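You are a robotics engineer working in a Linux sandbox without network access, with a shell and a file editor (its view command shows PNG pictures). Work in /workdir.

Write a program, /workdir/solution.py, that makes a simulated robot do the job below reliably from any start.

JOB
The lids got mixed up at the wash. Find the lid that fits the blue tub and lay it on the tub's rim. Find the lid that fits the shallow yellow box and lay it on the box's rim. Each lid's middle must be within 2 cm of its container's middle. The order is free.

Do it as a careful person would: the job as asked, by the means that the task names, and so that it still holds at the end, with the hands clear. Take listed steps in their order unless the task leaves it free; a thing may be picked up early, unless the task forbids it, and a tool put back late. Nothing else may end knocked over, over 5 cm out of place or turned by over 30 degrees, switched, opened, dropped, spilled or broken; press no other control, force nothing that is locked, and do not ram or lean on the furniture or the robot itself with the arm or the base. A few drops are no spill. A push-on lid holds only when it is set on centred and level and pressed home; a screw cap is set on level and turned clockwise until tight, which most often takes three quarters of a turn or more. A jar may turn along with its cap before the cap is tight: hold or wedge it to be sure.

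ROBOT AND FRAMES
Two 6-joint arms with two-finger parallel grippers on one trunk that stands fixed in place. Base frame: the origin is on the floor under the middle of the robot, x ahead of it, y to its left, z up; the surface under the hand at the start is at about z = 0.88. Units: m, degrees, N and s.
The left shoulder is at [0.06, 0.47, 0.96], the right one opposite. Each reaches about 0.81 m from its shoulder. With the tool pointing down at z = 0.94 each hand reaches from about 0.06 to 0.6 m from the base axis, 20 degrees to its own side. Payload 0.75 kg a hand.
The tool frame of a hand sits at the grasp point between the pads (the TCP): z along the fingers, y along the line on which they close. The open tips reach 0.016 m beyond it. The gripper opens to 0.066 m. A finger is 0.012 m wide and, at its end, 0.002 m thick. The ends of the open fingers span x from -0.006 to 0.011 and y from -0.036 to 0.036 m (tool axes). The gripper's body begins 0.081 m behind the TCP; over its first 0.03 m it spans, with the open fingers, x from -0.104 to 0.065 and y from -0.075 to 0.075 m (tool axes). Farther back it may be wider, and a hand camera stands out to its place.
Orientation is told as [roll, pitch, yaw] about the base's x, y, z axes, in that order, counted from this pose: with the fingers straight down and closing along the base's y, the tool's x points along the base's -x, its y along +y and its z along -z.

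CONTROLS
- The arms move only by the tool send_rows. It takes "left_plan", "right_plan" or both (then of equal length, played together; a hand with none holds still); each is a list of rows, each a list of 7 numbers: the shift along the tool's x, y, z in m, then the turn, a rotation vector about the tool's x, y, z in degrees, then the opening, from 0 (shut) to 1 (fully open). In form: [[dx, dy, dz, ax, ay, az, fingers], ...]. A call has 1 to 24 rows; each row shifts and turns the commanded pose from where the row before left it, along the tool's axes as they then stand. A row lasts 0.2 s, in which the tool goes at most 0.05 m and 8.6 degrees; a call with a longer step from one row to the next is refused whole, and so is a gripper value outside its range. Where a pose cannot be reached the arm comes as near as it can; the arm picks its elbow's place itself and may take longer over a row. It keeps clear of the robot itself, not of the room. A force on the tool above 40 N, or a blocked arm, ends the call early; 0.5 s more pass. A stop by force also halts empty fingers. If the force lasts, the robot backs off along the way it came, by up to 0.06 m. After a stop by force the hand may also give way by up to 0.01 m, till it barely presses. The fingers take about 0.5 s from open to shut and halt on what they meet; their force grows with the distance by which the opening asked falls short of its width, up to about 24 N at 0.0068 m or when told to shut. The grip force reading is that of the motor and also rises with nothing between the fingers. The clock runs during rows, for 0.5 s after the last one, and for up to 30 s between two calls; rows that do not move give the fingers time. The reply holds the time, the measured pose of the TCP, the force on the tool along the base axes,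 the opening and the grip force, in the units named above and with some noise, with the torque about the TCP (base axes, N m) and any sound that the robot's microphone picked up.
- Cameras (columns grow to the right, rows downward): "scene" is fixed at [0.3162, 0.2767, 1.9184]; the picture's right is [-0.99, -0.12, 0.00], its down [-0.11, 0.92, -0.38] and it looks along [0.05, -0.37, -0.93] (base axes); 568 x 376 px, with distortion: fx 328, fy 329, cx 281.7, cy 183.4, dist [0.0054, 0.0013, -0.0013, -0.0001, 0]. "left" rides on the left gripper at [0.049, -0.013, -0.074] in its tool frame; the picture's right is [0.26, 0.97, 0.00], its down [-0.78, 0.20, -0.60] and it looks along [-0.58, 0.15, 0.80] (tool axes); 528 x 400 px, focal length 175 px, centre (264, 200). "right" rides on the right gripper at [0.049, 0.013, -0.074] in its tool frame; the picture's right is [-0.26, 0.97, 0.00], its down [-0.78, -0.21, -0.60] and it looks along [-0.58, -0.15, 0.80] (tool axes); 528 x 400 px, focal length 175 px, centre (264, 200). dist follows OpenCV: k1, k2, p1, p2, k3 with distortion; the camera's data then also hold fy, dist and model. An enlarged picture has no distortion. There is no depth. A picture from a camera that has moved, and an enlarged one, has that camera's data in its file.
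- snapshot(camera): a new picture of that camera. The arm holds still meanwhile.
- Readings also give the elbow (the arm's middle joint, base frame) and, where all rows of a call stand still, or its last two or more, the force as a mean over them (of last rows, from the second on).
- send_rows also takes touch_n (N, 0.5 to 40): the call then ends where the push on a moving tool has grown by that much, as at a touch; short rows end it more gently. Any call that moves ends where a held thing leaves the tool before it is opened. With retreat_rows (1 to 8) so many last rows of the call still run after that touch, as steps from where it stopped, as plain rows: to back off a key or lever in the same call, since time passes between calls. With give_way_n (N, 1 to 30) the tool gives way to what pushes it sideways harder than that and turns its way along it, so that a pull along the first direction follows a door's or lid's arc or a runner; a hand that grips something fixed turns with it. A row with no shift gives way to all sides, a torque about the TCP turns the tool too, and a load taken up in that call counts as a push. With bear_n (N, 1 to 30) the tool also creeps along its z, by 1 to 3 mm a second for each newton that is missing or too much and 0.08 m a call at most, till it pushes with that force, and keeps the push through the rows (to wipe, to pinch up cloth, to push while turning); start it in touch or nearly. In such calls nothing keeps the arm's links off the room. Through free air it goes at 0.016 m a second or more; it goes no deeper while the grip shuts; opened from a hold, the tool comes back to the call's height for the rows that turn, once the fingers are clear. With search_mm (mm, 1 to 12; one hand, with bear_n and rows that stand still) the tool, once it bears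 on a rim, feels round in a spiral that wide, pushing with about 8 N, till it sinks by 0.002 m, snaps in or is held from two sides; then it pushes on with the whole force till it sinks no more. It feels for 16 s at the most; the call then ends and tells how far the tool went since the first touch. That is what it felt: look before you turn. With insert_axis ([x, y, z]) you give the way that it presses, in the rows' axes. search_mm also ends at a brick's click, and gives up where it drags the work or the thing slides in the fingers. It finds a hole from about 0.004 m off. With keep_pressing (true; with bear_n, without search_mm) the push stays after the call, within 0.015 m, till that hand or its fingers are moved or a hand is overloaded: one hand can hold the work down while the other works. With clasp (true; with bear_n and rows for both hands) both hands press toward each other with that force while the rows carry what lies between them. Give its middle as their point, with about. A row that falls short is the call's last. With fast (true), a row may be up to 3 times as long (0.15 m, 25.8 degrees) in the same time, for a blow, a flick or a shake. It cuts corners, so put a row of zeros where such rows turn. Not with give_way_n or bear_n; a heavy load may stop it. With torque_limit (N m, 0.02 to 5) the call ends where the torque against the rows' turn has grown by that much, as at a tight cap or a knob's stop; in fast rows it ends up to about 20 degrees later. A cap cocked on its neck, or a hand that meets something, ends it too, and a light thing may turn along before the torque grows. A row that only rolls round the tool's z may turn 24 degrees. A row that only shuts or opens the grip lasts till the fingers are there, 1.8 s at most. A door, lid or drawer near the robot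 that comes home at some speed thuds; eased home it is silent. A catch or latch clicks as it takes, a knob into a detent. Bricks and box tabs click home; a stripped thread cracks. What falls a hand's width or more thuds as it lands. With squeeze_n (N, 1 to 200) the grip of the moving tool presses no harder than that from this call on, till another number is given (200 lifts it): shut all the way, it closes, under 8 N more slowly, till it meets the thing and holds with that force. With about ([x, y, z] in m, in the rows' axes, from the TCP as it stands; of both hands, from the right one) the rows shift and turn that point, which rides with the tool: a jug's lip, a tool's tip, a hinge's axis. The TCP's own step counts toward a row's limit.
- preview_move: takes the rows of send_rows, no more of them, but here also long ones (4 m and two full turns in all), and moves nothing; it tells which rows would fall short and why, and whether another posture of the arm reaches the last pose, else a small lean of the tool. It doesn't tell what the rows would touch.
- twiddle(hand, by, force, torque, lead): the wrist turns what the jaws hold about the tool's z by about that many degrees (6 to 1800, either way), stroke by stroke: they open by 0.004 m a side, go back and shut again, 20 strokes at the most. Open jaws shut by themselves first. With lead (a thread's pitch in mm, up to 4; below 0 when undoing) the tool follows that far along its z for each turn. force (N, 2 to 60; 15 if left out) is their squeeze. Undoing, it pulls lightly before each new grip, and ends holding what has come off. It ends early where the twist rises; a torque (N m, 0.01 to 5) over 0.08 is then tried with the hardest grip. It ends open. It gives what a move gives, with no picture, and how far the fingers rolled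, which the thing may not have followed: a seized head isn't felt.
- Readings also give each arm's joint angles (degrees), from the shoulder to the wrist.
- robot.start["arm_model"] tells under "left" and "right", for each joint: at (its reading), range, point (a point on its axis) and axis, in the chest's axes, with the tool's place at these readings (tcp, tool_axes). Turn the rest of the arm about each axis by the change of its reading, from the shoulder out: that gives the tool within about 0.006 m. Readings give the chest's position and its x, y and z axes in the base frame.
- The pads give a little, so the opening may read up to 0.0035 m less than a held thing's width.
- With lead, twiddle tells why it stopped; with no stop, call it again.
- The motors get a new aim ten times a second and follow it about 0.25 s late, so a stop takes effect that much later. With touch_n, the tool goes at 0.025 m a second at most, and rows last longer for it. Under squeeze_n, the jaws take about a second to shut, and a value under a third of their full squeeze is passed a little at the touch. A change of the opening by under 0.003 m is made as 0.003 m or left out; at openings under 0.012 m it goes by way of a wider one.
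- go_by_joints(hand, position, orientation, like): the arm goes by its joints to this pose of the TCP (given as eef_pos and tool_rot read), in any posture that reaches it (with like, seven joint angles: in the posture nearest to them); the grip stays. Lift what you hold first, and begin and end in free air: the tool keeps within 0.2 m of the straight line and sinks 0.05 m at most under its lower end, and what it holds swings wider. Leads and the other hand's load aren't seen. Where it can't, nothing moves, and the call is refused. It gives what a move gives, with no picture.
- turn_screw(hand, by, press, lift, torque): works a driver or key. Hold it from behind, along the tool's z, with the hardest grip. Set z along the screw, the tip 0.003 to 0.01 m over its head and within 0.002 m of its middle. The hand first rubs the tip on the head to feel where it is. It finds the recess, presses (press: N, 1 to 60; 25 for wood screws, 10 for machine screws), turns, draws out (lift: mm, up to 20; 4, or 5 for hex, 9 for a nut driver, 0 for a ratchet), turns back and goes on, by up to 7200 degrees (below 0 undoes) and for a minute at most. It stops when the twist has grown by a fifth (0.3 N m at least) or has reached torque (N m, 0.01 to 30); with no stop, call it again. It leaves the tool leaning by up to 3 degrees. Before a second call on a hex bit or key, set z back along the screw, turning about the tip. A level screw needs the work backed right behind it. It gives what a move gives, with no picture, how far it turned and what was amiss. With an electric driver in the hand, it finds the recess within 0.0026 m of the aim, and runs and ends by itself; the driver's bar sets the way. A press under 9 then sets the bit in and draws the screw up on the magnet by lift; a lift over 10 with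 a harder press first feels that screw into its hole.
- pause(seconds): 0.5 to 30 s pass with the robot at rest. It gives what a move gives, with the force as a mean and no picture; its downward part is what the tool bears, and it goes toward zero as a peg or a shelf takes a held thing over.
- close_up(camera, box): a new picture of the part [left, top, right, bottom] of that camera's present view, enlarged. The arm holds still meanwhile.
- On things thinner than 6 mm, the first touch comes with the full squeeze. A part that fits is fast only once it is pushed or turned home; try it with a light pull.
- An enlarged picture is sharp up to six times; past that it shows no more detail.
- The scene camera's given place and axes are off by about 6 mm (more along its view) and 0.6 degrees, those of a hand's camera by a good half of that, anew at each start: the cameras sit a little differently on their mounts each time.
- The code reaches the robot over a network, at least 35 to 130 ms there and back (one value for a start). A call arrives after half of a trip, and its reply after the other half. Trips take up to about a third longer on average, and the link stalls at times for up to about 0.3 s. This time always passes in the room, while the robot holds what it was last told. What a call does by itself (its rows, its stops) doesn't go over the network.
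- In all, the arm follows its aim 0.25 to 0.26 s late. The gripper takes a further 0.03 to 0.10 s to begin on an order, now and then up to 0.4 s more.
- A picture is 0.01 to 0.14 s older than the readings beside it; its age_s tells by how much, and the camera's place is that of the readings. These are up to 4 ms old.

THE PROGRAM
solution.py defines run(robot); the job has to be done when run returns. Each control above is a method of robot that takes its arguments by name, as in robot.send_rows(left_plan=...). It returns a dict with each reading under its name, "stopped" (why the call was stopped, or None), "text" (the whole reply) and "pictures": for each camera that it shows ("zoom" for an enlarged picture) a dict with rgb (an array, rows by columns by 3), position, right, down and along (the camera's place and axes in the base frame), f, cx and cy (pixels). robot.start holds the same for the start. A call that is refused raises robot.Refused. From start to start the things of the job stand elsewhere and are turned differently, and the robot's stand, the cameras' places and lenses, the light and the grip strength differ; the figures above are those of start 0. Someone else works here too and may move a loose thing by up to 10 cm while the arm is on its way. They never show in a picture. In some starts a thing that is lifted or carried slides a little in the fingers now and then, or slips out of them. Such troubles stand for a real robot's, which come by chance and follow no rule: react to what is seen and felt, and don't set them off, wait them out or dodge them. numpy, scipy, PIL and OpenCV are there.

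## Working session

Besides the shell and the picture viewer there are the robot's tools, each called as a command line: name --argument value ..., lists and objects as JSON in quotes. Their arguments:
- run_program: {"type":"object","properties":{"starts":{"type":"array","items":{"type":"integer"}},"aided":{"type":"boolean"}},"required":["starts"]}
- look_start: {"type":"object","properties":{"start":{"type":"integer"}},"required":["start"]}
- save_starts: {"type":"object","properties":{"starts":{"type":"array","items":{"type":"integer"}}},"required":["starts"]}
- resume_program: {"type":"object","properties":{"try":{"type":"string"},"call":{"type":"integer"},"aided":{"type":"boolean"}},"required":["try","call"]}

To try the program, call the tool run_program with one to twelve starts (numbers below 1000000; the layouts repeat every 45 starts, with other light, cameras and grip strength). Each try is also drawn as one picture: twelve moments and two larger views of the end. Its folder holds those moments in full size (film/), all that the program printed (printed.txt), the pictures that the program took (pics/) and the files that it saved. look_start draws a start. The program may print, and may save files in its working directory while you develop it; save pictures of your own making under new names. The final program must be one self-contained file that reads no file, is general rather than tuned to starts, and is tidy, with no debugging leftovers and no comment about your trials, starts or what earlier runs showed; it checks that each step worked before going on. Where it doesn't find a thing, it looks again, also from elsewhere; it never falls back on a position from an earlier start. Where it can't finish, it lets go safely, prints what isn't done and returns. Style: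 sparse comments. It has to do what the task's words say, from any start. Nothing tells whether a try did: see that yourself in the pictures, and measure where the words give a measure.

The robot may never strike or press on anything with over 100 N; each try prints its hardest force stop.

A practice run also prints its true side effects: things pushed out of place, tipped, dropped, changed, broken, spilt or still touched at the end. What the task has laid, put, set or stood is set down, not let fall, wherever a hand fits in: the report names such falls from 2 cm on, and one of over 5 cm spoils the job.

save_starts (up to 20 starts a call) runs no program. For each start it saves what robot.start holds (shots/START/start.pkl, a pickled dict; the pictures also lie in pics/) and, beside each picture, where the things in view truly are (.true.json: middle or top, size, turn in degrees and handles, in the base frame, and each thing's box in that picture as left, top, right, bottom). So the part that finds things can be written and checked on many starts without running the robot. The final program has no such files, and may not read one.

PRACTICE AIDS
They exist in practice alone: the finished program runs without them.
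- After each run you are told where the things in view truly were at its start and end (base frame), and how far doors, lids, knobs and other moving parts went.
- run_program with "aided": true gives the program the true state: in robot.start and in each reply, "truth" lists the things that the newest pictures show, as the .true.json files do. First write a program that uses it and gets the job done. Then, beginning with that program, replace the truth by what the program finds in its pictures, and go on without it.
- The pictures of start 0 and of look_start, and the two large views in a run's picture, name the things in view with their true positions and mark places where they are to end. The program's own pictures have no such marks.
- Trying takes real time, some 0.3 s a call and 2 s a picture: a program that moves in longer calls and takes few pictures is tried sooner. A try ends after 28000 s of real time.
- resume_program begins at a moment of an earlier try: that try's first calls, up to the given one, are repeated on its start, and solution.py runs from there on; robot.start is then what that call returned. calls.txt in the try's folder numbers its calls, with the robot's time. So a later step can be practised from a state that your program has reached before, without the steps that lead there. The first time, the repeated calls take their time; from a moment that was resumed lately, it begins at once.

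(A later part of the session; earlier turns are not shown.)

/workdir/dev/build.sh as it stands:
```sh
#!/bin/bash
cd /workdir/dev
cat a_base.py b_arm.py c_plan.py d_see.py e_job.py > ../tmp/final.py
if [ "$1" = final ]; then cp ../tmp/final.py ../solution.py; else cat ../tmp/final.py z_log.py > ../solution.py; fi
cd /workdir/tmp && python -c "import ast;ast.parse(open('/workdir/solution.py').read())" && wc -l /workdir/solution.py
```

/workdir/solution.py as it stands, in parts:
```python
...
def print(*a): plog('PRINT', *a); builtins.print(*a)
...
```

```bash
cd /workdir/dev; ./build.sh final; python - <<'E'
import ast,collections,re
src=open('/workdir/solution.py').read(); t=ast.parse(src)
defs=set()
for n in ast.walk(t):
    if isinstance(n,(ast.FunctionDef,ast.ClassDef)): defs.add(n.name)
    if isinstance(n,ast.Assign):
        for x in n.targets:
            for y in ast.walk(x):
                if isinstance(y,ast.Name): defs.add(y.id)
                if isinstance(y,ast.Attribute): defs.add(y.attr)
    if isinstance(n,(ast.Import,ast.ImportFrom)):
        for a in n.names: defs.add(a.asname or a.name)
print('once only:',[d for d in defs if len(re.findall(r'\b'+re.escape(d)+r'\b',src))<2])
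for f in ast.walk(t):
    if isinstance(f,ast.FunctionDef):
        loads={n.id for n in ast.walk(f) if isinstance(n,ast.Name) and isinstance(n.ctx,ast.Load)}
        st={n.id for n in ast.walk(f) if isinstance(n,ast.Name) and isinstance(n.ctx,ast.Store)}|{a.arg for a in f.args.args}
        u=st-loads-{'_','self'}
        if u: print(f.name,'unused',u)
print([i+1 for i,l in enumerate(src.split('\n')) if len(l)>120])
print(re.findall(r'open\(|truth|pickle|print\(|sleep',src))
E
grep -n '#' /workdir/solution.py; grep -n -B2 -A1 -E '^(class|def|@|[A-Z_]+ =)' /workdir/solution.py | awk -F'[-:]' 'NR<0'; sed -n '/def take(self/,$p' /workdir/solution.py
```

```text
1175 /workdir/solution.py
once only: ['__add__', '__matmul__']
[]
['print(', 'print(']
290:# The hand as balls (x, y, z, radius) in the tool frame: rail, camera, bracket, motor, wrist, finger roots.
437:        # Close to the robot the counter is least likely to be cluttered.
496:# Corners round one finger in the tool frame, with y counted from its pad.
626:        # A lid's top is plain: steps with further steps inside them belong to something else.
731:        # Slopes are squared as complex numbers, so that opposite ones add up and crossing ones cancel.
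950:                # The pads have caught the thin flange or nothing, so the tool is further back than it seemed.
    def take(self, grasp, lid):
        arm, take = grasp.arm, take_pose(lid, grasp.grip)
        ready = backed_off(take)
        self.approach(arm, grasp.bend, lid, aloft(ready, self.height), (0, 10, 20, 30))
        arm.reach(ready + UP * SURVEY_RISE)
        self.place_tool(arm, lid, 0.005, 1.5)
        arm.reach(ready)
        try:
            for _ in range(3):
                arm.reach(take, 0.01)
                arm.set_jaws(0.25, 4)
                arm.set_jaws(0)
                if FLANGE + 0.001 < arm.width < LID_THICKNESS + 0.004:
                    return
                # The pads have caught the thin flange or nothing, so the tool is further back than it seemed.
                arm.set_jaws(1, 5)
                arm.tool = backed_off(arm.tool, 0.012)
            raise Trouble(f'the pinch does not catch the {lid.name}')
        except self.mishaps:
            self.let_go(arm)
            raise

    def check_hold(self, grasp, lid, across, height, degrees):
        """Place the tool and its grip by the scene camera's view of the held lid, if there is such a view."""
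        arm = grasp.arm
        if arm.width < FLANGE / 2:
            raise Trouble(f'the {lid.name} has slipped out')
        guess = arm.tool @ grasp.grip.inverse()
        view = self.scene.zoom(lid, guess)
        result = fit(view, lid, guess, sight_leeway(view, arm.tool, across, height, degrees, 2 * degrees))
        if result.good:
            grasp.grip = seen_grip(view, lid, result.pose, grasp.grip)
            arm.tool = result.pose @ grasp.grip
        return result.good

    def seen_past(self, container, lid, pose, across=0.001):
        """The container as the scene camera sees it near its place, past its lid at pose."""
        return self.scene.locate(container, container.pose, across, 0, 0, 1, cover=replace(lid, pose=pose))

    def aim(self, grasp, container, lid):
        """Place the held lid and the container relative to each other."""
        arm = grasp.arm
        above = carried(lay_pose(container, lid, grasp.grip, grasp.side, grasp.end) @ grasp.grip, self.height)
        lookout = self.lookout(arm, grasp.bend, container, above)
        arm.move(above)
        arm.move(lookout)
        seen = self.check_hold(grasp, lid, 0.02, 0.02, 4)
        held = arm.tool @ grasp.grip.inverse()
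        if seen and self.seen_past(container, lid, held).good:
            return
        tool = self.survey(arm, container, 0.02, 3)
        if not tool or seen and tool.gap(arm.tool)[0] > 0.03:
            raise Trouble(f'the {container.name} is not where it was seen')
        if seen:
            container.pose = (arm.tool @ tool.inverse() @ container.pose).levelled()
            closer = self.seen_past(container, lid, held, 0.006)
            container.pose = closer.pose if closer.sure else container.pose
        else:
            arm.tool = tool

    def gauge(self, grasp, container):
        """Correct the held lid's height over the container from the side. From above it shows only as size."""
        arm = grasp.arm
        tool = self.survey(arm, container, (0.003, 0.003, 0.008), 1.5)
        if tool:
            seen, believed = ((pose @ grasp.grip.inverse()).p[2] for pose in (tool, arm.tool))
            arm.tool = self.scene.along_sight(arm.tool, np.clip(seen - believed, -0.025, 0.025))

    def hover(self, grasp, lid, pose, rise):
        """Bring the held lid to a height over a pose, and give where it has got to as seen from there."""
        arm, goal = grasp.arm, pose + UP * rise
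        arm.move(goal @ grasp.grip, 0.002 + 0.4 * rise)
        self.check_hold(grasp, lid, 0.008 if rise > 0.02 else 0.005, 0, 1.5)
        return goal.inverse() @ arm.tool @ grasp.grip.inverse()

    def lower(self, grasp, lid, pose, onto=None):
        """Bring the held lid down to just above a pose; pressing on would shove what it is laid on."""
        grasp.arm.move(carried(pose @ grasp.grip, self.height))
        self.hover(grasp, lid, pose, 0.045)
        if onto:
            self.gauge(grasp, onto)
        self.hover(grasp, lid, pose, 0.022)
        for _ in range(4):
            self.hover(grasp, lid, pose, 0.011)
            off = self.hover(grasp, lid, pose, 0.005)
            along, aside, _ = off.p @ rot_z(90 * grasp.side)
            if abs(along) < 0.006 and abs(aside) < 0.003 and abs(off.yaw) < 2.5:
                break
        if np.linalg.norm(off.p) > 0.012 or max(off.tilt, abs(off.yaw)) > 8:
            raise Trouble(f'the {lid.name} does not get to its place')

    def bring(self, container, lid):
        """Carry a lid to its container's rim, or else back to where it was."""
        others = [thing for thing in self.things if thing not in (container, lid)]
        grasp = plan_grasp(self.arms, lid, container, others, self.height)
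        if not grasp:
            raise Trouble(f'no hand can take the {lid.name} to the rim')
        arm = grasp.arm
        self.take(grasp, lid)
        take, error, home = arm.tool, arm.error, arm.tool @ grasp.grip.inverse()
        try:
            arm.move(take + UP * 0.035, 0.012)
            arm.move(carried(take, self.height))
            self.aim(grasp, container, lid)
            laid = lay_pose(container, lid, grasp.grip, grasp.side, grasp.end)
            self.lower(grasp, lid, laid, container)
            if not (self.seen_past(container, lid, laid).good or self.survey(arm, container, 0.004, 1.5)):
                raise Trouble(f'the {container.name} is no longer under its lid')
        except self.mishaps:
            with suppress(*self.mishaps):
                arm.move(carried(arm.tool, self.height))
                if arm.width > FLANGE / 2:
                    arm.error = error
                    self.lower(grasp, lid, home)
            self.let_go(arm)
            raise
        lid.pose = resting(laid, container)
        self.laid.add(lid)
        self.let_go(arm, 0.55 if laid.tilt < 5 else 1)

    def push(self, container, lid):
        """Push the lid's most overhanging edge home with shut fingers."""
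        offset = container.pose.inverse().apply(lid.pose.p)[:2]
        side = int(np.argmax([*offset, *-offset]))
        outward = container.pose.R @ rot_z(90 * side)[:, 0]

        def way_left():
            return (lid.pose.p - container.pose.p) @ outward

        edge = lid.pose.at_height(container.pose.p[2] + 0.002).p + outward * lid.half(side)
        push = plan_push(self.arms, edge + outward * PUSH_GAP, edge - outward * way_left(), self.things)
        if not push:
            raise Trouble(f'no hand can push the {lid.name} further')
        arm, above = push.arm, push.start + UP * PUSH_RISE
        self.approach(arm, push.bend, lid, above)
        arm.set_jaws(0)
        try:
            arm.reach(push.start, 0.02)
            stroke = PUSH_GAP + way_left() - 0.01
            for _ in range(4):
                arm.move(arm.tool + -outward * stroke, 0.005)
                guess = lid.pose + -outward * min(stroke, way_left())
                result = self.scene.locate(lid, guess, 0.012, 0.002, 2, 7)
                lid.pose = resting(result.pose if result.good else guess, container)
                if not result.good or way_left() < 0.002:
                    break
                stroke = way_left()
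        finally:
            arm.move(push.start, 0.015)
            arm.move(above)

    def withdraw(self):
        for arm in self.arms:
            if not arm.parked:
                if arm.tool.p[2] < self.height + SWING_RISE - 0.01:
                    with suppress(*self.mishaps):
                        arm.move(arm.tool.at_height(self.height + SWING_RISE))
                arm.park()
                arm.set_jaws(1)

    def follow(self, container, lid):
        """Little of a covered container shows, so it takes clear signs to believe that it has moved."""
        view = self.scene.zoom(container, container.pose)
        stayed, moved = (fit(view, container, container.pose, sight_leeway(view, container.pose, *spreads), lid)
                         for spreads in ((0.002, 0, 0, 1), (0.015, 0, 0, 5)))
        if moved.score > max(0.4, stayed.score + 0.2) and moved.pose.gap(container.pose)[0] > 0.013:
            container.pose = moved.pose

    def covered(self, container, lid):
        """Whether a hand's camera sees the lid there rather than the bare rim."""
        arm = min(self.arms, key=lambda arm: arm.sign * lid.pose.p[1])
        arm.swing_to(watch_pose(arm, lid.pose.p), 1)
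        flat, bare = (self.hand_fit(arm, thing, 0.02, 3, arm.hand) for thing in (lid, container))
        arm.park()
        return flat.sure and flat.score > bare.score

    def miss(self, container, lid):
        """Measure a laid lid afresh, flat or with a corner dipped in, and tell how far it is off centre."""
        self.withdraw()
        guess = resting(lid.pose, container)
        view = self.scene.zoom(lid, guess)
        flat = fit(view, lid, guess, sight_leeway(view, guess, 0.012, 0.002, 2, 7))
        bare = fit(view, container, guess, sight_leeway(view, guess, 0.012, 0.005, 0, 7))
        dips = (tipped(guess, corner, np.zeros(3), 22) for corner in (55, 125, 235, 305))
        dipped = max((fit(view, lid, dip, sight_leeway(view, guess, 0.012, 0.005, 7, 5)) for dip in dips),
                     key=lambda result: result.score)
        if dipped.sure and dipped.pose.tilt > TIPPED and dipped.score > max(flat.score + 0.08, bare.score):
            lid.pose = dipped.pose
        elif flat.good and flat.score > bare.score:
            lid.pose = flat.pose.levelled()
            self.follow(container, lid)
        elif not self.covered(container, lid):
            self.laid.discard(lid)
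            raise Trouble(f'the {lid.name} is not seen on the rim')
        return np.linalg.norm((lid.pose.p - container.pose.p)[:2])

    def attempt(self, container, lid):
        self.withdraw()
        if lid not in self.laid:
            self.search(container, lid)
            for other in self.pairs:
                if not other[0].pose:
                    with suppress(Trouble):
                        self.search(*other)
            self.bring(container, lid)
        for _ in range(4):
            miss = self.miss(container, lid)
            if lid.pose.tilt > TIPPED:
                self.bring(container, lid)
            elif miss > CENTRED:
                self.push(container, lid)
            else:
                break

    def unfinished(self):
        left = []
        for container, lid in self.pairs:
            with suppress(*self.mishaps):
                if lid in self.laid and self.miss(container, lid) < TOLERANCE and lid.pose.tilt < TIPPED:
                    continue
            left.append((container, lid))
        return left


def run(robot):
    job = Job(robot)
    left = job.pairs
    for _ in range(ROUNDS):
        for container, lid in left:
            try:
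                job.attempt(container, lid)
            except job.mishaps as mishap:
                print(f'{container.name}: {mishap}')
        left = job.unfinished()
        if not left:
            break
    with suppress(*job.mishaps):
        job.withdraw()
    for container, _ in left:
        print(f'Not done: the lid does not lie centred on the {container.name}.')
```

run_program --starts '[32,33,34,35,36,37,38,39,40,41,42,43]' --aided false

```text
start 32: the program ran to its end; ended at 158 s after 140 calls; force stops 0; side effects: none; picture: runs/035_start32/film.png
truly, at the start (base frame, m): blue tub lid middle [0.52, 0.32, 1.009], turned -180.0 degrees; blue tub middle [0.595, 0.062, 0.908], turned 4.0 degrees; yellow food box lid middle [0.58, -0.35, 1.009], turned 90.0 degrees; yellow food box middle [0.66, -0.12, 1.006], turned 180.0 degrees; mixing bowl middle [0.66, -0.12, 0.935], turned 90.0 degrees; measuring cup middle [0.58, -0.35, 0.943], turned 90.0 degrees
truly, at the end (base frame, m): blue tub lid middle [0.595, 0.059, 0.936], turned -174.0 degrees; blue tub middle [0.595, 0.062, 0.908], turned 4.0 degrees; yellow food box lid middle [0.651, -0.117, 1.022], turned 1.0 degrees; yellow food box middle [0.652, -0.121, 1.006], turned -179.0 degrees; sugar pot lid middle [0.52, -0.504, 0.915], turned 90.0 degrees
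truly, parts that move: calculator zero key slides from 0 (shut) to 2 (open) mm: -0 at the start, -0 to -0 on the way, -0 at the end; calculator clear key slides from 0 (shut) to 2 (open) mm: -0 at the start, -0 to -0 on the way, -0 at the end; calculator divide key slides from 0 (shut) to 2 (open) mm: -0 at the start, -0 to -0 on the way, -0 at the end; calculator equals key slides from 0 (shut) to 2 (open) mm: -0 at the start, -0 to -0 on the way, -0 at the end; calculator two key slides from 0 (shut) to 2 (open) mm: -0 at the start, -0 to -0 on the way, -0 at the end; calculator one key slides from 0 (shut) to 2 (open) mm: -0 at the start, -0 to -0 on the way, -0 at the end; calculator three key slides from 0 (shut) to 2 (open) mm: -0 at the start, -0 to -0 on the way, -0 at the end; calculator plus key slides from 0 (shut) to 2 (open) mm: -0 at the start, -0 to -0 on the way, -0 at the end
yellow box: no hand can push the lid of the yellow box further

start 33: the program ran to its end; ended at 165 s after 150 calls; force stops 1, the hardest at 40 N; side effects: none; picture: runs/035_start33/film.png
truly, at the start (base frame, m): blue tub lid middle [0.42, 0.22, 1.009], turned -180.0 degrees; blue tub middle [0.373, -0.029, 0.908], turned 97.0 degrees; yellow food box lid middle [0.48, -0.45, 1.009], turned 90.0 degrees; yellow food box middle [0.56, -0.22, 1.006], turned 180.0 degrees; sugar pot middle [0.42, 0.22, 0.942], turned 90.0 degrees; mixing bowl middle [0.56, -0.22, 0.935], turned 90.0 degrees; measuring cup middle [0.48, -0.45, 0.943], turned 90.0 degrees; calculator equals key middle [0.62, 0.087, 0.899], slid to -0.0 (shut 0.0, open 0.002); calculator divide key middle [0.625, 0.11, 0.899], slid to -0.0 (shut 0.0, open 0.002); mug middle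 [0.617, 0.216, 0.936], turned -85.0 degrees; calculator zero key middle [0.63, 0.134, 0.899], slid to -0.0 (shut 0.0, open 0.002); calculator plus key middle [0.643, 0.082, 0.899], slid to -0.0 (shut 0.0, open 0.002); calculator clear key middle [0.635, 0.157, 0.899], slid to -0.0 (shut 0.0, open 0.002); calculator three key middle [0.648, 0.106, 0.899], slid to -0.0 (shut 0.0, open 0.002); calculator two key middle [0.653, 0.129, 0.899], slid to -0.0 (shut 0.0, open 0.002); calculator minus key middle [0.666, 0.077, 0.899], slid to -0.0 (shut 0.0, open 0.002)
truly, at the end (base frame, m): blue tub lid middle [0.373, -0.026, 0.936], turned -83.0 degrees; blue tub middle [0.373, -0.029, 0.908], turned 97.0 degrees; yellow food box lid middle [0.559, -0.217, 1.022], turned -179.0 degrees; yellow food box middle [0.56, -0.22, 1.006], turned -180.0 degrees; sugar pot lid middle [0.42, -0.612, 0.915], turned 90.0 degrees; measuring cup middle [0.48, -0.45, 0.943], turned 90.0 degrees
truly, parts that move: calculator equals key slides from 0 (shut) to 2 (open) mm: -0 at the start, -0 to -0 on the way, -0 at the end; calculator divide key slides from 0 (shut) to 2 (open) mm: -0 at the start, -0 to -0 on the way, -0 at the end; calculator zero key slides from 0 (shut) to 2 (open) mm: -0 at the start, -0 to -0 on the way, -0 at the end; calculator plus key slides from 0 (shut) to 2 (open) mm: -0 at the start, -0 to -0 on the way, -0 at the end; calculator clear key slides from 0 (shut) to 2 (open) mm: -0 at the start, -0 to -0 on the way, -0 at the end; calculator three key slides from 0 (shut) to 2 (open) mm: -0 at the start, -0 to -0 on the way, -0 at the end; calculator two key slides from 0 (shut) to 2 (open) mm: -0 at the start, -0 to -0 on the way, -0 at the end; calculator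 minus key slides from 0 (shut) to 2 (open) mm: -0 at the start, -0 to -0 on the way, -0 at the end

start 34: the program ran to its end; ended at 197 s after 189 calls; force stops 3, the hardest at 47 N; side effects: none; picture: runs/035_start34/film.png
truly, at the start (base frame, m): blue tub lid middle [0.42, 0.22, 1.009], turned -180.0 degrees; blue tub middle [0.479, 0.074, 0.908], turned -59.0 degrees; yellow food box lid middle [0.48, -0.45, 1.009], turned 90.0 degrees; yellow food box middle [0.56, -0.22, 1.006], turned -180.0 degrees; sugar pot middle [0.42, 0.22, 0.942], turned 90.0 degrees; mixing bowl middle [0.56, -0.22, 0.935], turned 90.0 degrees; measuring cup middle [0.48, -0.45, 0.943], turned 90.0 degrees; calculator equals key middle [0.62, 0.087, 0.899], slid to -0.0 (shut 0.0, open 0.002); calculator divide key middle [0.625, 0.111, 0.899], slid to -0.0 (shut 0.0, open 0.002); mug middle [0.617, 0.217, 0.936], turned -85.0 degrees; calculator zero key middle [0.63, 0.134, 0.899], slid to -0.0 (shut 0.0, open 0.002); calculator plus key middle [0.643, 0.082, 0.899], slid to -0.0 (shut 0.0, open 0.002); calculator clear key middle [0.635, 0.158, 0.899], slid to -0.0 (shut 0.0, open 0.002); calculator three key middle [0.648, 0.106, 0.899], slid to -0.0 (shut 0.0, open 0.002); calculator two key middle [0.653, 0.129, 0.899], slid to -0.0 (shut 0.0, open 0.002)
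truly, at the end (base frame, m): blue tub lid middle [0.45, 0.056, 0.939], turned -59.0 degrees; blue tub middle [0.479, 0.074, 0.908], turned -59.0 degrees; yellow food box lid middle [0.56, -0.22, 1.022], turned -180.0 degrees; yellow food box middle [0.56, -0.22, 1.006], turned -180.0 degrees; sugar pot lid middle [0.42, -0.698, 0.915], turned 90.0 degrees; measuring cup middle [0.48, -0.45, 0.943], turned 90.0 degrees
truly, parts that move: calculator equals key slides from 0 (shut) to 2 (open) mm: -0 at the start, -0 to -0 on the way, -0 at the end; calculator divide key slides from 0 (shut) to 2 (open) mm: -0 at the start, -0 to -0 on the way, -0 at the end; calculator zero key slides from 0 (shut) to 2 (open) mm: -0 at the start, -0 to -0 on the way, -0 at the end; calculator plus key slides from 0 (shut) to 2 (open) mm: -0 at the start, -0 to -0 on the way, -0 at the end; calculator clear key slides from 0 (shut) to 2 (open) mm: -0 at the start, -0 to -0 on the way, -0 at the end; calculator three key slides from 0 (shut) to 2 (open) mm: -0 at the start, -0 to -0 on the way, -0 at the end; calculator two key slides from 0 (shut) to 2 (open) mm: -0 at the start, -0 to -0 on the way, -0 at the end; calculator one key slides from 0 (shut) to 2 (open) mm: -0 at the start, -0 to -0 on the way, -0 at the end
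blue tub: the right arm stopped: stopped in row 1 (right hand): the force on the tool passed its limit at 47 N (the readings are from after the stop); the commanded pose is now the measured one
blue tub: the right arm stopped: stopped in row 1 (right hand): the force on the tool passed its limit at 42 N (the readings are from after the stop); the commanded pose is now the measured one
blue tub: no hand can take the lid of the blue tub to the rim
blue tub: the right arm stopped: stopped in row 1 (right hand): the force on the tool passed its limit at 46 N (the readings are from after the stop); the commanded pose is now the measured one
Not done: the lid does not lie centred on the blue tub.

start 35: the program ran to its end; ended at 168 s after 151 calls; force stops 0; side effects: none; picture: runs/035_start35/film.png
truly, at the start (base frame, m): blue tub lid middle [0.42, 0.27, 1.009], turned -180.0 degrees; blue tub middle [0.381, 0.13, 0.908], turned -78.0 degrees; yellow food box lid middle [0.48, -0.4, 1.009], turned 90.0 degrees; yellow food box middle [0.56, -0.17, 1.006], turned 180.0 degrees; sugar pot middle [0.42, 0.27, 0.942], turned 90.0 degrees; mixing bowl middle [0.56, -0.17, 0.935], turned 90.0 degrees; measuring cup middle [0.48, -0.4, 0.943], turned 90.0 degrees; calculator equals key middle [0.62, 0.137, 0.899], slid to -0.0 (shut 0.0, open 0.002); calculator divide key middle [0.625, 0.16, 0.899], slid to -0.0 (shut 0.0, open 0.002); calculator zero key middle [0.63, 0.184, 0.899], slid to -0.0 (shut 0.0, open 0.002); calculator plus key middle [0.643, 0.132, 0.899], slid to -0.0 (shut 0.0, open 0.002); mug middle [0.617, 0.266, 0.936], turned -85.0 degrees; calculator three key middle [0.648, 0.156, 0.899], slid to -0.0 (shut 0.0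, open 0.002); calculator clear key middle [0.635, 0.207, 0.899], slid to -0.0 (shut 0.0, open 0.002)
truly, at the end (base frame, m): blue tub lid middle [0.385, 0.13, 0.936], turned 103.0 degrees; blue tub middle [0.382, 0.13, 0.908], turned -78.0 degrees; yellow food box lid middle [0.56, -0.167, 1.022], turned -179.0 degrees; yellow food box middle [0.56, -0.17, 1.006], turned -180.0 degrees; sugar pot lid middle [0.475, -0.6, 0.915], turned 90.0 degrees; measuring cup middle [0.48, -0.4, 0.943], turned 90.0 degrees
truly, parts that move: calculator equals key slides from 0 (shut) to 2 (open) mm: -0 at the start, -0 to -0 on the way, -0 at the end; calculator divide key slides from 0 (shut) to 2 (open) mm: -0 at the start, -0 to -0 on the way, -0 at the end; calculator zero key slides from 0 (shut) to 2 (open) mm: -0 at the start, -0 to -0 on the way, -0 at the end; calculator plus key slides from 0 (shut) to 2 (open) mm: -0 at the start, -0 to -0 on the way, -0 at the end; calculator three key slides from 0 (shut) to 2 (open) mm: -0 at the start, -0 to -0 on the way, -0 at the end; calculator clear key slides from 0 (shut) to 2 (open) mm: -0 at the start, -0 to -0 on the way, -0 at the end; calculator two key slides from 0 (shut) to 2 (open) mm: -0 at the start, -0 to -0 on the way, -0 at the end; calculator one key slides from 0 (shut) to 2 (open) mm: -0 at the start, -0 to -0 on the way, -0 at the end

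start 36: the program ran to its end; ended at 162 s after 144 calls; force stops 0; side effects: none; picture: runs/035_start36/film.png
truly, at the start (base frame, m): blue tub lid middle [0.42, 0.22, 1.009], turned -180.0 degrees; blue tub middle [0.413, 0.034, 0.908], turned 92.0 degrees; yellow food box lid middle [0.48, -0.45, 1.009], turned 90.0 degrees; yellow food box middle [0.56, -0.22, 1.006], turned 180.0 degrees; sugar pot middle [0.42, 0.22, 0.942], turned 90.0 degrees; mixing bowl middle [0.56, -0.22, 0.935], turned 90.0 degrees; measuring cup middle [0.48, -0.45, 0.943], turned 90.0 degrees; calculator equals key middle [0.62, 0.087, 0.899], slid to -0.0 (shut 0.0, open 0.002); calculator divide key middle [0.625, 0.11, 0.899], slid to -0.0 (shut 0.0, open 0.002); mug middle [0.617, 0.216, 0.936], turned -85.0 degrees; calculator zero key middle [0.63, 0.134, 0.899], slid to -0.0 (shut 0.0, open 0.002); calculator plus key middle [0.643, 0.082, 0.899], slid to -0.0 (shut 0.0, open 0.002); calculator clear key middle [0.635, 0.157, 0.899], slid to -0.0 (shut 0.0, open 0.002); calculator three key middle [0.648, 0.106, 0.899], slid to -0.0 (shut 0.0, open 0.002); calculator two key middle [0.653, 0.129, 0.899], slid to -0.0 (shut 0.0, open 0.002)
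truly, at the end (base frame, m): blue tub lid middle [0.414, 0.032, 0.936], turned -89.0 degrees; blue tub middle [0.413, 0.034, 0.908], turned 92.0 degrees; yellow food box lid middle [0.561, -0.219, 1.022], turned 180.0 degrees; yellow food box middle [0.56, -0.22, 1.006], turned -180.0 degrees; sugar pot lid middle [0.42, -0.695, 0.915], turned 90.0 degrees; measuring cup middle [0.48, -0.45, 0.943], turned 90.0 degrees
truly, parts that move: calculator equals key slides from 0 (shut) to 2 (open) mm: -0 at the start, -0 to -0 on the way, -0 at the end; calculator divide key slides from 0 (shut) to 2 (open) mm: -0 at the start, -0 to -0 on the way, -0 at the end; calculator zero key slides from 0 (shut) to 2 (open) mm: -0 at the start, -0 to -0 on the way, -0 at the end; calculator plus key slides from 0 (shut) to 2 (open) mm: -0 at the start, -0 to -0 on the way, -0 at the end; calculator clear key slides from 0 (shut) to 2 (open) mm: -0 at the start, -0 to -0 on the way, -0 at the end; calculator three key slides from 0 (shut) to 2 (open) mm: -0 at the start, -0 to -0 on the way, -0 at the end; calculator two key slides from 0 (shut) to 2 (open) mm: -0 at the start, -0 to -0 on the way, -0 at the end; calculator one key slides from 0 (shut) to 2 (open) mm: -0 at the start, -0 to -0 on the way, -0 at the end

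start 37: the program ran to its end; ended at 155 s after 152 calls; force stops 0; side effects: none; picture: runs/035_start37/film.png
truly, at the start (base frame, m): blue tub lid middle [0.42, 0.17, 1.009], turned -180.0 degrees; blue tub middle [0.461, -0.063, 0.908], turned 164.0 degrees; yellow food box lid middle [0.48, -0.5, 1.009], turned 90.0 degrees; yellow food box middle [0.56, -0.27, 1.006], turned 180.0 degrees; mixing bowl middle [0.56, -0.27, 0.935], turned 90.0 degrees; sugar pot middle [0.42, 0.17, 0.942], turned 90.0 degrees; measuring cup middle [0.48, -0.5, 0.943], turned 90.0 degrees; mug middle [0.617, 0.166, 0.936], turned -85.0 degrees; top counter drawer middle [0.543, 0.399, 0.744], slid to 0.0 (shut 0.0, open 0.46)
truly, at the end (base frame, m): blue tub lid middle [0.461, -0.06, 0.936], turned 165.0 degrees; blue tub middle [0.461, -0.063, 0.908], turned 164.0 degrees; yellow food box lid middle [0.56, -0.273, 1.022], turned 179.0 degrees; yellow food box middle [0.56, -0.27, 1.006], turned 180.0 degrees; sugar pot lid middle [0.382, -0.7, 0.915], turned 90.0 degrees; measuring cup middle [0.48, -0.5, 0.943], turned 90.0 degrees
truly, parts that move: top counter drawer slides from 0 (shut) to 460 (open) mm: 0 at the start, 0 to 0 on the way, 0 at the end; calculator clear key slides from 0 (shut) to 2 (open) mm: -0 at the start, -0 to -0 on the way, -0 at the end; calculator zero key slides from 0 (shut) to 2 (open) mm: -0 at the start, -0 to -0 on the way, -0 at the end; calculator divide key slides from 0 (shut) to 2 (open) mm: -0 at the start, -0 to -0 on the way, -0 at the end; calculator equals key slides from 0 (shut) to 2 (open) mm: -0 at the start, -0 to -0 on the way, -0 at the end; calculator one key slides from 0 (shut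) to 2 (open) mm: -0 at the start, -0 to -0 on the way, -0 at the end; calculator two key slides from 0 (shut) to 2 (open) mm: -0 at the start, -0 to -0 on the way, -0 at the end; calculator three key slides from 0 (shut) to 2 (open) mm: -0 at the start, -0 to -0 on the way, -0 at the end

start 38: the program ran to its end; ended at 155 s after 146 calls; force stops 0; side effects: none; picture: runs/035_start38/film.png
truly, at the start (base frame, m): blue tub lid middle [0.42, 0.17, 1.009], turned -180.0 degrees; blue tub middle [0.413, -0.019, 0.908], turned -125.0 degrees; yellow food box lid middle [0.48, -0.5, 1.009], turned 90.0 degrees; yellow food box middle [0.56, -0.27, 1.006], turned 180.0 degrees; mixing bowl middle [0.56, -0.27, 0.935], turned 90.0 degrees; sugar pot middle [0.42, 0.17, 0.942], turned 90.0 degrees; measuring cup middle [0.48, -0.5, 0.943], turned 90.0 degrees; mug middle [0.617, 0.166, 0.936], turned -85.0 degrees; top counter drawer middle [0.543, 0.399, 0.744], slid to 0.0 (shut 0.0, open 0.46)
truly, at the end (base frame, m): blue tub lid middle [0.413, -0.021, 0.936], turned -126.0 degrees; blue tub middle [0.413, -0.019, 0.908], turned -125.0 degrees; yellow food box lid middle [0.56, -0.271, 1.022], turned -180.0 degrees; yellow food box middle [0.56, -0.27, 1.006], turned -180.0 degrees; sugar pot lid middle [0.42, -0.634, 0.915], turned 90.0 degrees; measuring cup middle [0.48, -0.5, 0.943], turned 90.0 degrees
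truly, parts that move: top counter drawer slides from 0 (shut) to 460 (open) mm: 0 at the start, 0 to 0 on the way, 0 at the end; calculator clear key slides from 0 (shut) to 2 (open) mm: -0 at the start, -0 to -0 on the way, -0 at the end; calculator zero key slides from 0 (shut) to 2 (open) mm: -0 at the start, -0 to -0 on the way, -0 at the end; calculator one key slides from 0 (shut) to 2 (open) mm: -0 at the start, -0 to -0 on the way, -0 at the end; calculator divide key slides from 0 (shut) to 2 (open) mm: -0 at the start, -0 to -0 on the way, -0 at the end; calculator two key slides from 0 (shut) to 2 (open) mm: -0 at the start, -0 to -0 on the way, -0 at the end; calculator equals key slides from 0 (shut) to 2 (open) mm: -0 at the start, -0 to -0 on the way, -0 at the end; calculator three key slides from 0 (shut) to 2 (open) mm: -0 at the start, -0 to -0 on the way, -0 at the end

start 39: the program ran to its end; ended at 163 s after 145 calls; force stops 0; side effects: none; picture: runs/035_start39/film.png
truly, at the start (base frame, m): blue tub lid middle [0.42, 0.17, 1.009], turned -180.0 degrees; blue tub middle [0.364, -0.064, 0.908], turned 93.0 degrees; yellow food box lid middle [0.48, -0.5, 1.009], turned 90.0 degrees; yellow food box middle [0.56, -0.27, 1.006], turned -180.0 degrees; measuring cup middle [0.48, -0.5, 0.943], turned 90.0 degrees; mixing bowl middle [0.56, -0.27, 0.935], turned 90.0 degrees; sugar pot middle [0.42, 0.17, 0.942], turned 90.0 degrees; mug middle [0.617, 0.167, 0.936], turned -85.0 degrees; top counter drawer middle [0.543, 0.399, 0.744], slid to 0.0 (shut 0.0, open 0.46)
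truly, at the end (base frame, m): blue tub lid middle [0.363, -0.06, 0.936], turned -87.0 degrees; blue tub middle [0.364, -0.064, 0.908], turned 93.0 degrees; yellow food box lid middle [0.561, -0.268, 1.022], turned -179.0 degrees; yellow food box middle [0.56, -0.27, 1.006], turned -180.0 degrees; measuring cup middle [0.48, -0.5, 0.943], turned 90.0 degrees; sugar pot lid middle [0.42, -0.75, 0.915], turned 90.0 degrees
truly, parts that move: top counter drawer slides from 0 (shut) to 460 (open) mm: 0 at the start, 0 to 0 on the way, 0 at the end; calculator equals key slides from 0 (shut) to 2 (open) mm: -0 at the start, -0 to -0 on the way, -0 at the end; calculator divide key slides from 0 (shut) to 2 (open) mm: -0 at the start, -0 to -0 on the way, -0 at the end; calculator zero key slides from 0 (shut) to 2 (open) mm: -0 at the start, -0 to -0 on the way, -0 at the end; calculator plus key slides from 0 (shut) to 2 (open) mm: -0 at the start, -0 to -0 on the way, -0 at the end; calculator three key slides from 0 (shut) to 2 (open) mm: -0 at the start, -0 to -0 on the way, -0 at the end; calculator clear key slides from 0 (shut) to 2 (open) mm: -0 at the start, -0 to -0 on the way, -0 at the end; calculator two key slides from 0 (shut) to 2 (open) mm: -0 at the start, -0 to -0 on the way, -0 at the end

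start 40: the program ran to its end; ended at 148 s after 148 calls; force stops 0; side effects: none; picture: runs/035_start40/film.png
truly, at the start (base frame, m): blue tub lid middle [0.52, 0.32, 1.009], turned -180.0 degrees; blue tub middle [0.481, 0.122, 0.908], turned 22.0 degrees; yellow food box lid middle [0.58, -0.35, 1.009], turned 90.0 degrees; yellow food box middle [0.66, -0.12, 1.006], turned 180.0 degrees; measuring cup middle [0.58, -0.35, 0.943], turned 90.0 degrees; mixing bowl middle [0.66, -0.12, 0.935], turned 90.0 degrees; sugar pot lid middle [0.52, -0.479, 0.915], turned 90.0 degrees
truly, at the end (base frame, m): blue tub lid middle [0.484, 0.123, 0.936], turned -157.0 degrees; blue tub middle [0.481, 0.122, 0.908], turned 22.0 degrees; yellow food box lid middle [0.624, -0.122, 1.024], turned 0.0 degrees; yellow food box middle [0.66, -0.12, 1.006], turned -180.0 degrees; sugar pot lid middle [0.52, -0.479, 0.915], turned 90.0 degrees
truly, parts that move: calculator clear key slides from 0 (shut) to 2 (open) mm: -0 at the start, -0 to -0 on the way, -0 at the end; calculator zero key slides from 0 (shut) to 2 (open) mm: -0 at the start, -0 to -0 on the way, -0 at the end; calculator divide key slides from 0 (shut) to 2 (open) mm: -0 at the start, -0 to -0 on the way, -0 at the end; calculator equals key slides from 0 (shut) to 2 (open) mm: -0 at the start, -0 to -0 on the way, -0 at the end; calculator one key slides from 0 (shut) to 2 (open) mm: -0 at the start, -0 to -0 on the way, -0 at the end; calculator two key slides from 0 (shut) to 2 (open) mm: -0 at the start, -0 to -0 on the way, -0 at the end; calculator three key slides from 0 (shut) to 2 (open) mm: -0 at the start, -0 to -0 on the way, -0 at the end; calculator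 plus key slides from 0 (shut) to 2 (open) mm: -0 at the start, -0 to -0 on the way, -0 at the end
yellow box: no hand can push the lid of the yellow box further
yellow box: no hand can push the lid of the yellow box further
yellow box: no hand can push the lid of the yellow box further
yellow box: no hand can push the lid of the yellow box further
Not done: the lid does not lie centred on the yellow box.

start 41: the program ran to its end; ended at 157 s after 148 calls; force stops 0; side effects: none; picture: runs/035_start41/film.png
truly, at the start (base frame, m): blue tub lid middle [0.42, 0.27, 1.009], turned -180.0 degrees; blue tub middle [0.485, 0.066, 0.908], turned -143.0 degrees; yellow food box lid middle [0.48, -0.4, 1.009], turned 90.0 degrees; yellow food box middle [0.56, -0.17, 1.006], turned 180.0 degrees; mixing bowl middle [0.56, -0.17, 0.935], turned 90.0 degrees; measuring cup middle [0.48, -0.4, 0.943], turned 90.0 degrees; sugar pot middle [0.42, 0.27, 0.942], turned 90.0 degrees
truly, at the end (base frame, m): blue tub lid middle [0.485, 0.064, 0.936], turned -144.0 degrees; blue tub middle [0.485, 0.066, 0.908], turned -143.0 degrees; yellow food box lid middle [0.56, -0.171, 1.022], turned 180.0 degrees; yellow food box middle [0.56, -0.17, 1.006], turned 180.0 degrees; sugar pot lid middle [0.456, -0.6, 0.915], turned 90.0 degrees; measuring cup middle [0.48, -0.4, 0.943], turned 90.0 degrees
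truly, parts that move: calculator clear key slides from 0 (shut) to 2 (open) mm: -0 at the start, -0 to -0 on the way, -0 at the end; calculator zero key slides from 0 (shut) to 2 (open) mm: -0 at the start, -0 to -0 on the way, -0 at the end; calculator divide key slides from 0 (shut) to 2 (open) mm: -0 at the start, -0 to -0 on the way, -0 at the end; calculator equals key slides from 0 (shut) to 2 (open) mm: -0 at the start, -0 to -0 on the way, -0 at the end; calculator one key slides from 0 (shut) to 2 (open) mm: -0 at the start, -0 to -0 on the way, -0 at the end; calculator two key slides from 0 (shut) to 2 (open) mm: -0 at the start, -0 to -0 on the way, -0 at the end; calculator three key slides from 0 (shut) to 2 (open) mm: -0 at the start, -0 to -0 on the way, -0 at the end; calculator plus key slides from 0 (shut) to 2 (open) mm: -0 at the start, -0 to -0 on the way, -0 at the end

start 42: the program ran to its end; ended at 163 s after 141 calls; force stops 0; side effects: none; picture: runs/035_start42/film.png
truly, at the start (base frame, m): blue tub lid middle [0.47, 0.27, 1.009], turned -180.0 degrees; blue tub middle [0.475, 0.051, 0.908], turned -125.0 degrees; yellow food box lid middle [0.53, -0.4, 1.009], turned 90.0 degrees; yellow food box middle [0.61, -0.17, 1.006], turned 180.0 degrees; sugar pot middle [0.47, 0.27, 0.942], turned 90.0 degrees; mixing bowl middle [0.61, -0.17, 0.935], turned 90.0 degrees; measuring cup middle [0.53, -0.4, 0.943], turned 90.0 degrees
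truly, at the end (base frame, m): blue tub lid middle [0.478, 0.049, 0.936], turned -124.0 degrees; blue tub middle [0.476, 0.05, 0.908], turned -125.0 degrees; yellow food box lid middle [0.611, -0.169, 1.022], turned -179.0 degrees; yellow food box middle [0.61, -0.17, 1.006], turned -180.0 degrees; sugar pot lid middle [0.47, -0.531, 0.915], turned 90.0 degrees
truly, parts that move: calculator zero key slides from 0 (shut) to 2 (open) mm: -0 at the start, -0 to -0 on the way, -0 at the end; calculator divide key slides from 0 (shut) to 2 (open) mm: -0 at the start, -0 to -0 on the way, -0 at the end; calculator one key slides from 0 (shut) to 2 (open) mm: -0 at the start, -0 to -0 on the way, -0 at the end; calculator equals key slides from 0 (shut) to 2 (open) mm: -0 at the start, -0 to -0 on the way, -0 at the end; calculator two key slides from 0 (shut) to 2 (open) mm: -0 at the start, -0 to -0 on the way, -0 at the end; calculator three key slides from 0 (shut) to 2 (open) mm: -0 at the start, -0 to -0 on the way, -0 at the end; calculator four key slides from 0 (shut) to 2 (open) mm: -0 at the start, -0 to -0 on the way, -0 at the end; calculator plus key slides from 0 (shut) to 2 (open) mm: -0 at the start, -0 to -0 on the way, -0 at the end

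start 43: the program ran to its end; ended at 161 s after 153 calls; force stops 0; side effects: none; picture: runs/035_start43/film.png
truly, at the start (base frame, m): blue tub lid middle [0.42, 0.22, 1.009], turned -180.0 degrees; blue tub middle [0.407, 0.015, 0.908], turned 79.0 degrees; yellow food box lid middle [0.48, -0.45, 1.009], turned 90.0 degrees; yellow food box middle [0.56, -0.22, 1.006], turned 180.0 degrees; sugar pot middle [0.42, 0.22, 0.942], turned 90.0 degrees; mixing bowl middle [0.56, -0.22, 0.935], turned 90.0 degrees; measuring cup middle [0.48, -0.45, 0.943], turned 90.0 degrees
truly, at the end (base frame, m): blue tub lid middle [0.407, 0.015, 0.936], turned -101.0 degrees; blue tub middle [0.407, 0.015, 0.908], turned 79.0 degrees; yellow food box lid middle [0.56, -0.219, 1.022], turned 180.0 degrees; yellow food box middle [0.56, -0.22, 1.006], turned 180.0 degrees; sugar pot lid middle [0.42, -0.684, 0.915], turned 90.0 degrees; measuring cup middle [0.48, -0.45, 0.943], turned 90.0 degrees
truly, parts that move: calculator clear key slides from 0 (shut) to 2 (open) mm: -0 at the start, -0 to -0 on the way, -0 at the end; calculator zero key slides from 0 (shut) to 2 (open) mm: -0 at the start, -0 to -0 on the way, -0 at the end; calculator one key slides from 0 (shut) to 2 (open) mm: -0 at the start, -0 to -0 on the way, -0 at the end; calculator divide key slides from 0 (shut) to 2 (open) mm: -0 at the start, -0 to -0 on the way, -0 at the end; calculator two key slides from 0 (shut) to 2 (open) mm: -0 at the start, -0 to -0 on the way, -0 at the end; calculator four key slides from 0 (shut) to 2 (open) mm: -0 at the start, -0 to -0 on the way, -0 at the end; calculator equals key slides from 0 (shut) to 2 (open) mm: -0 at the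 start, -0 to -0 on the way, -0 at the end; calculator three key slides from 0 (shut) to 2 (open) mm: -0 at the start, -0 to -0 on the way, -0 at the end
```

```bash
cd /workdir/runs; head -c 600 035_start34/calls.txt; echo; grep -n -i -E 'stop|force' 035_start34/calls.txt | cut -c1-250 | head; grep -n -i -E 'stop|force' 035_start33/calls.txt | cut -c1-250| head; sed -n 50,75p 035_start34/calls.txt | cut -c1-160; ls 035_start34/film
```

```text
1 0.9 s send_rows
2 3.5 s go_by_joints
3 4.3 s send_rows
4 5.2 s send_rows
5 7.6 s go_by_joints
6 8.4 s send_rows
7 8.4 s snapshot
8 9.6 s close_up
9 10.6 s close_up
10 11.6 s close_up
11 12.6 s close_up
12 12.8 s close_up
13 13.0 s snapshot
14 14.4 s close_up
15 15.3 s close_up
16 16.4 s close_up
17 17.3 s close_up
18 17.4 s close_up
19 18.2 s snapshot
20 22.4 s go_by_joints
21 22.5 s snapshot
22 24.4 s send_rows
23 25.7 s send_rows
24 25.7 s snapshot
25 27.0 s send_rows
26 27.7 s send_rows
27 28.5 s send_rows
28 29.2 s send_rows
29 30.0 s send_rows
30 31.3 s send_rows
31 32.1 s send_rows
32 
50 52.7 s send_rows
51 52.8 s close_up
52 53.8 s send_rows
53 53.9 s close_up
54 54.9 s send_rows
55 55.0 s close_up
56 55.1 s close_up
57 58.0 s send_rows
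58 59.3 s send_rows
59 61.1 s send_rows
60 62.0 s send_rows
61 66.2 s go_by_joints
62 67.0 s send_rows
63 67.0 s close_up
64 67.9 s snapshot
65 71.8 s go_by_joints
66 71.9 s snapshot
67 73.7 s send_rows
68 75.8 s send_rows
69 76.6 s send_rows
70 77.3 s send_rows
71 77.4 s snapshot
72 78.4 s send_rows
73 79.2 s send_rows
74 79.9 s send_rows
75 80.7 s send_rows
00_0s.png
01_13s.png
02_30s.png
03_44s.png
04_59s.png
05_77s.png
06_93s.png
07_112s.png
08_131s.png
09_147s.png
10_172s.png
11_197s.png
```

View /workdir/runs/035_start34/film.png

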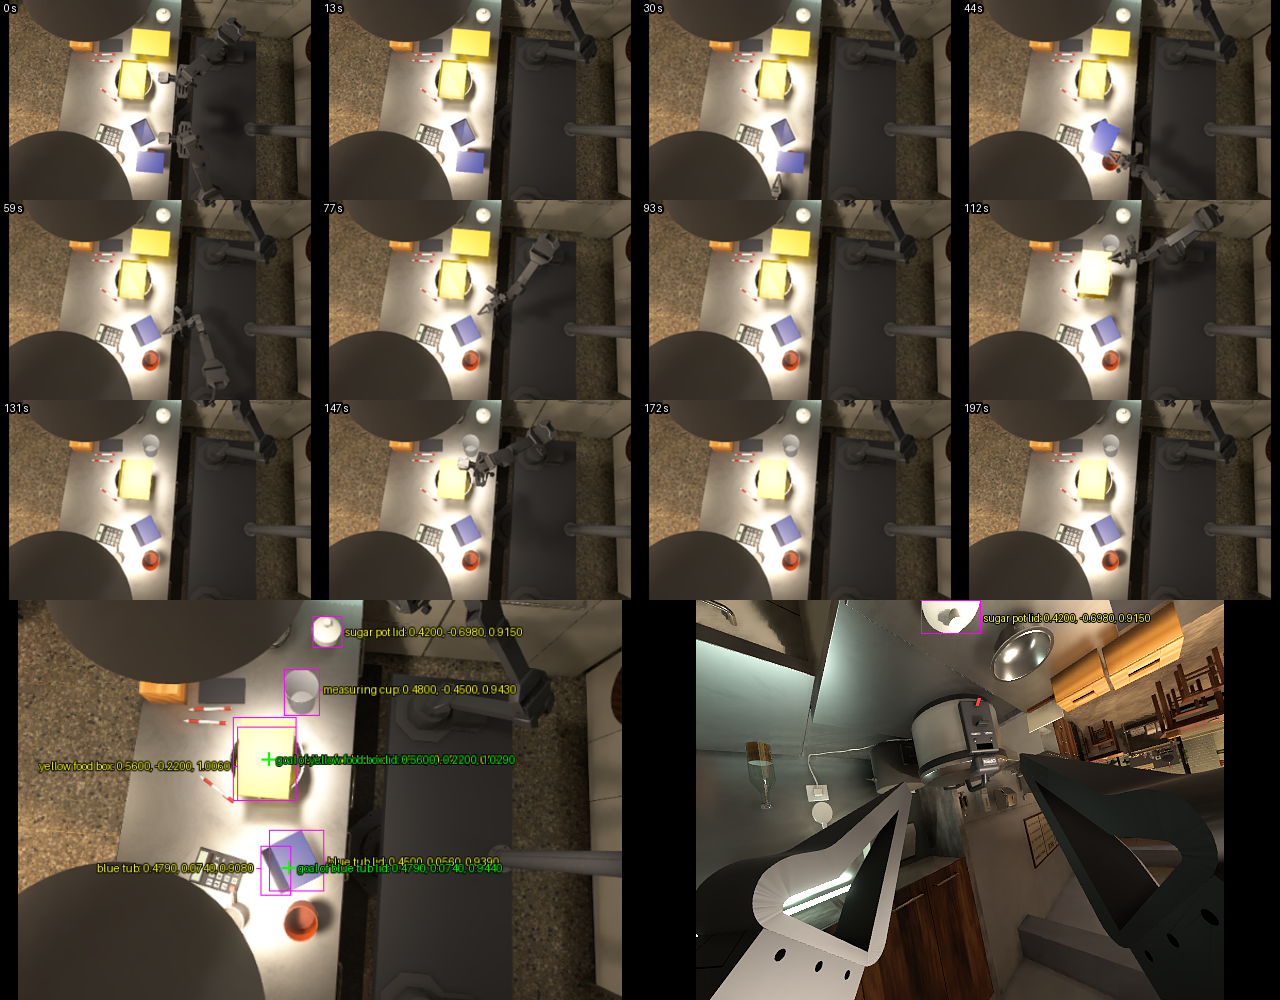

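```bash
cd /workdir/dev; cp ../solution.py ../tmp/final_035.py; ./build.sh
```

```text
1246 /workdir/solution.py
```

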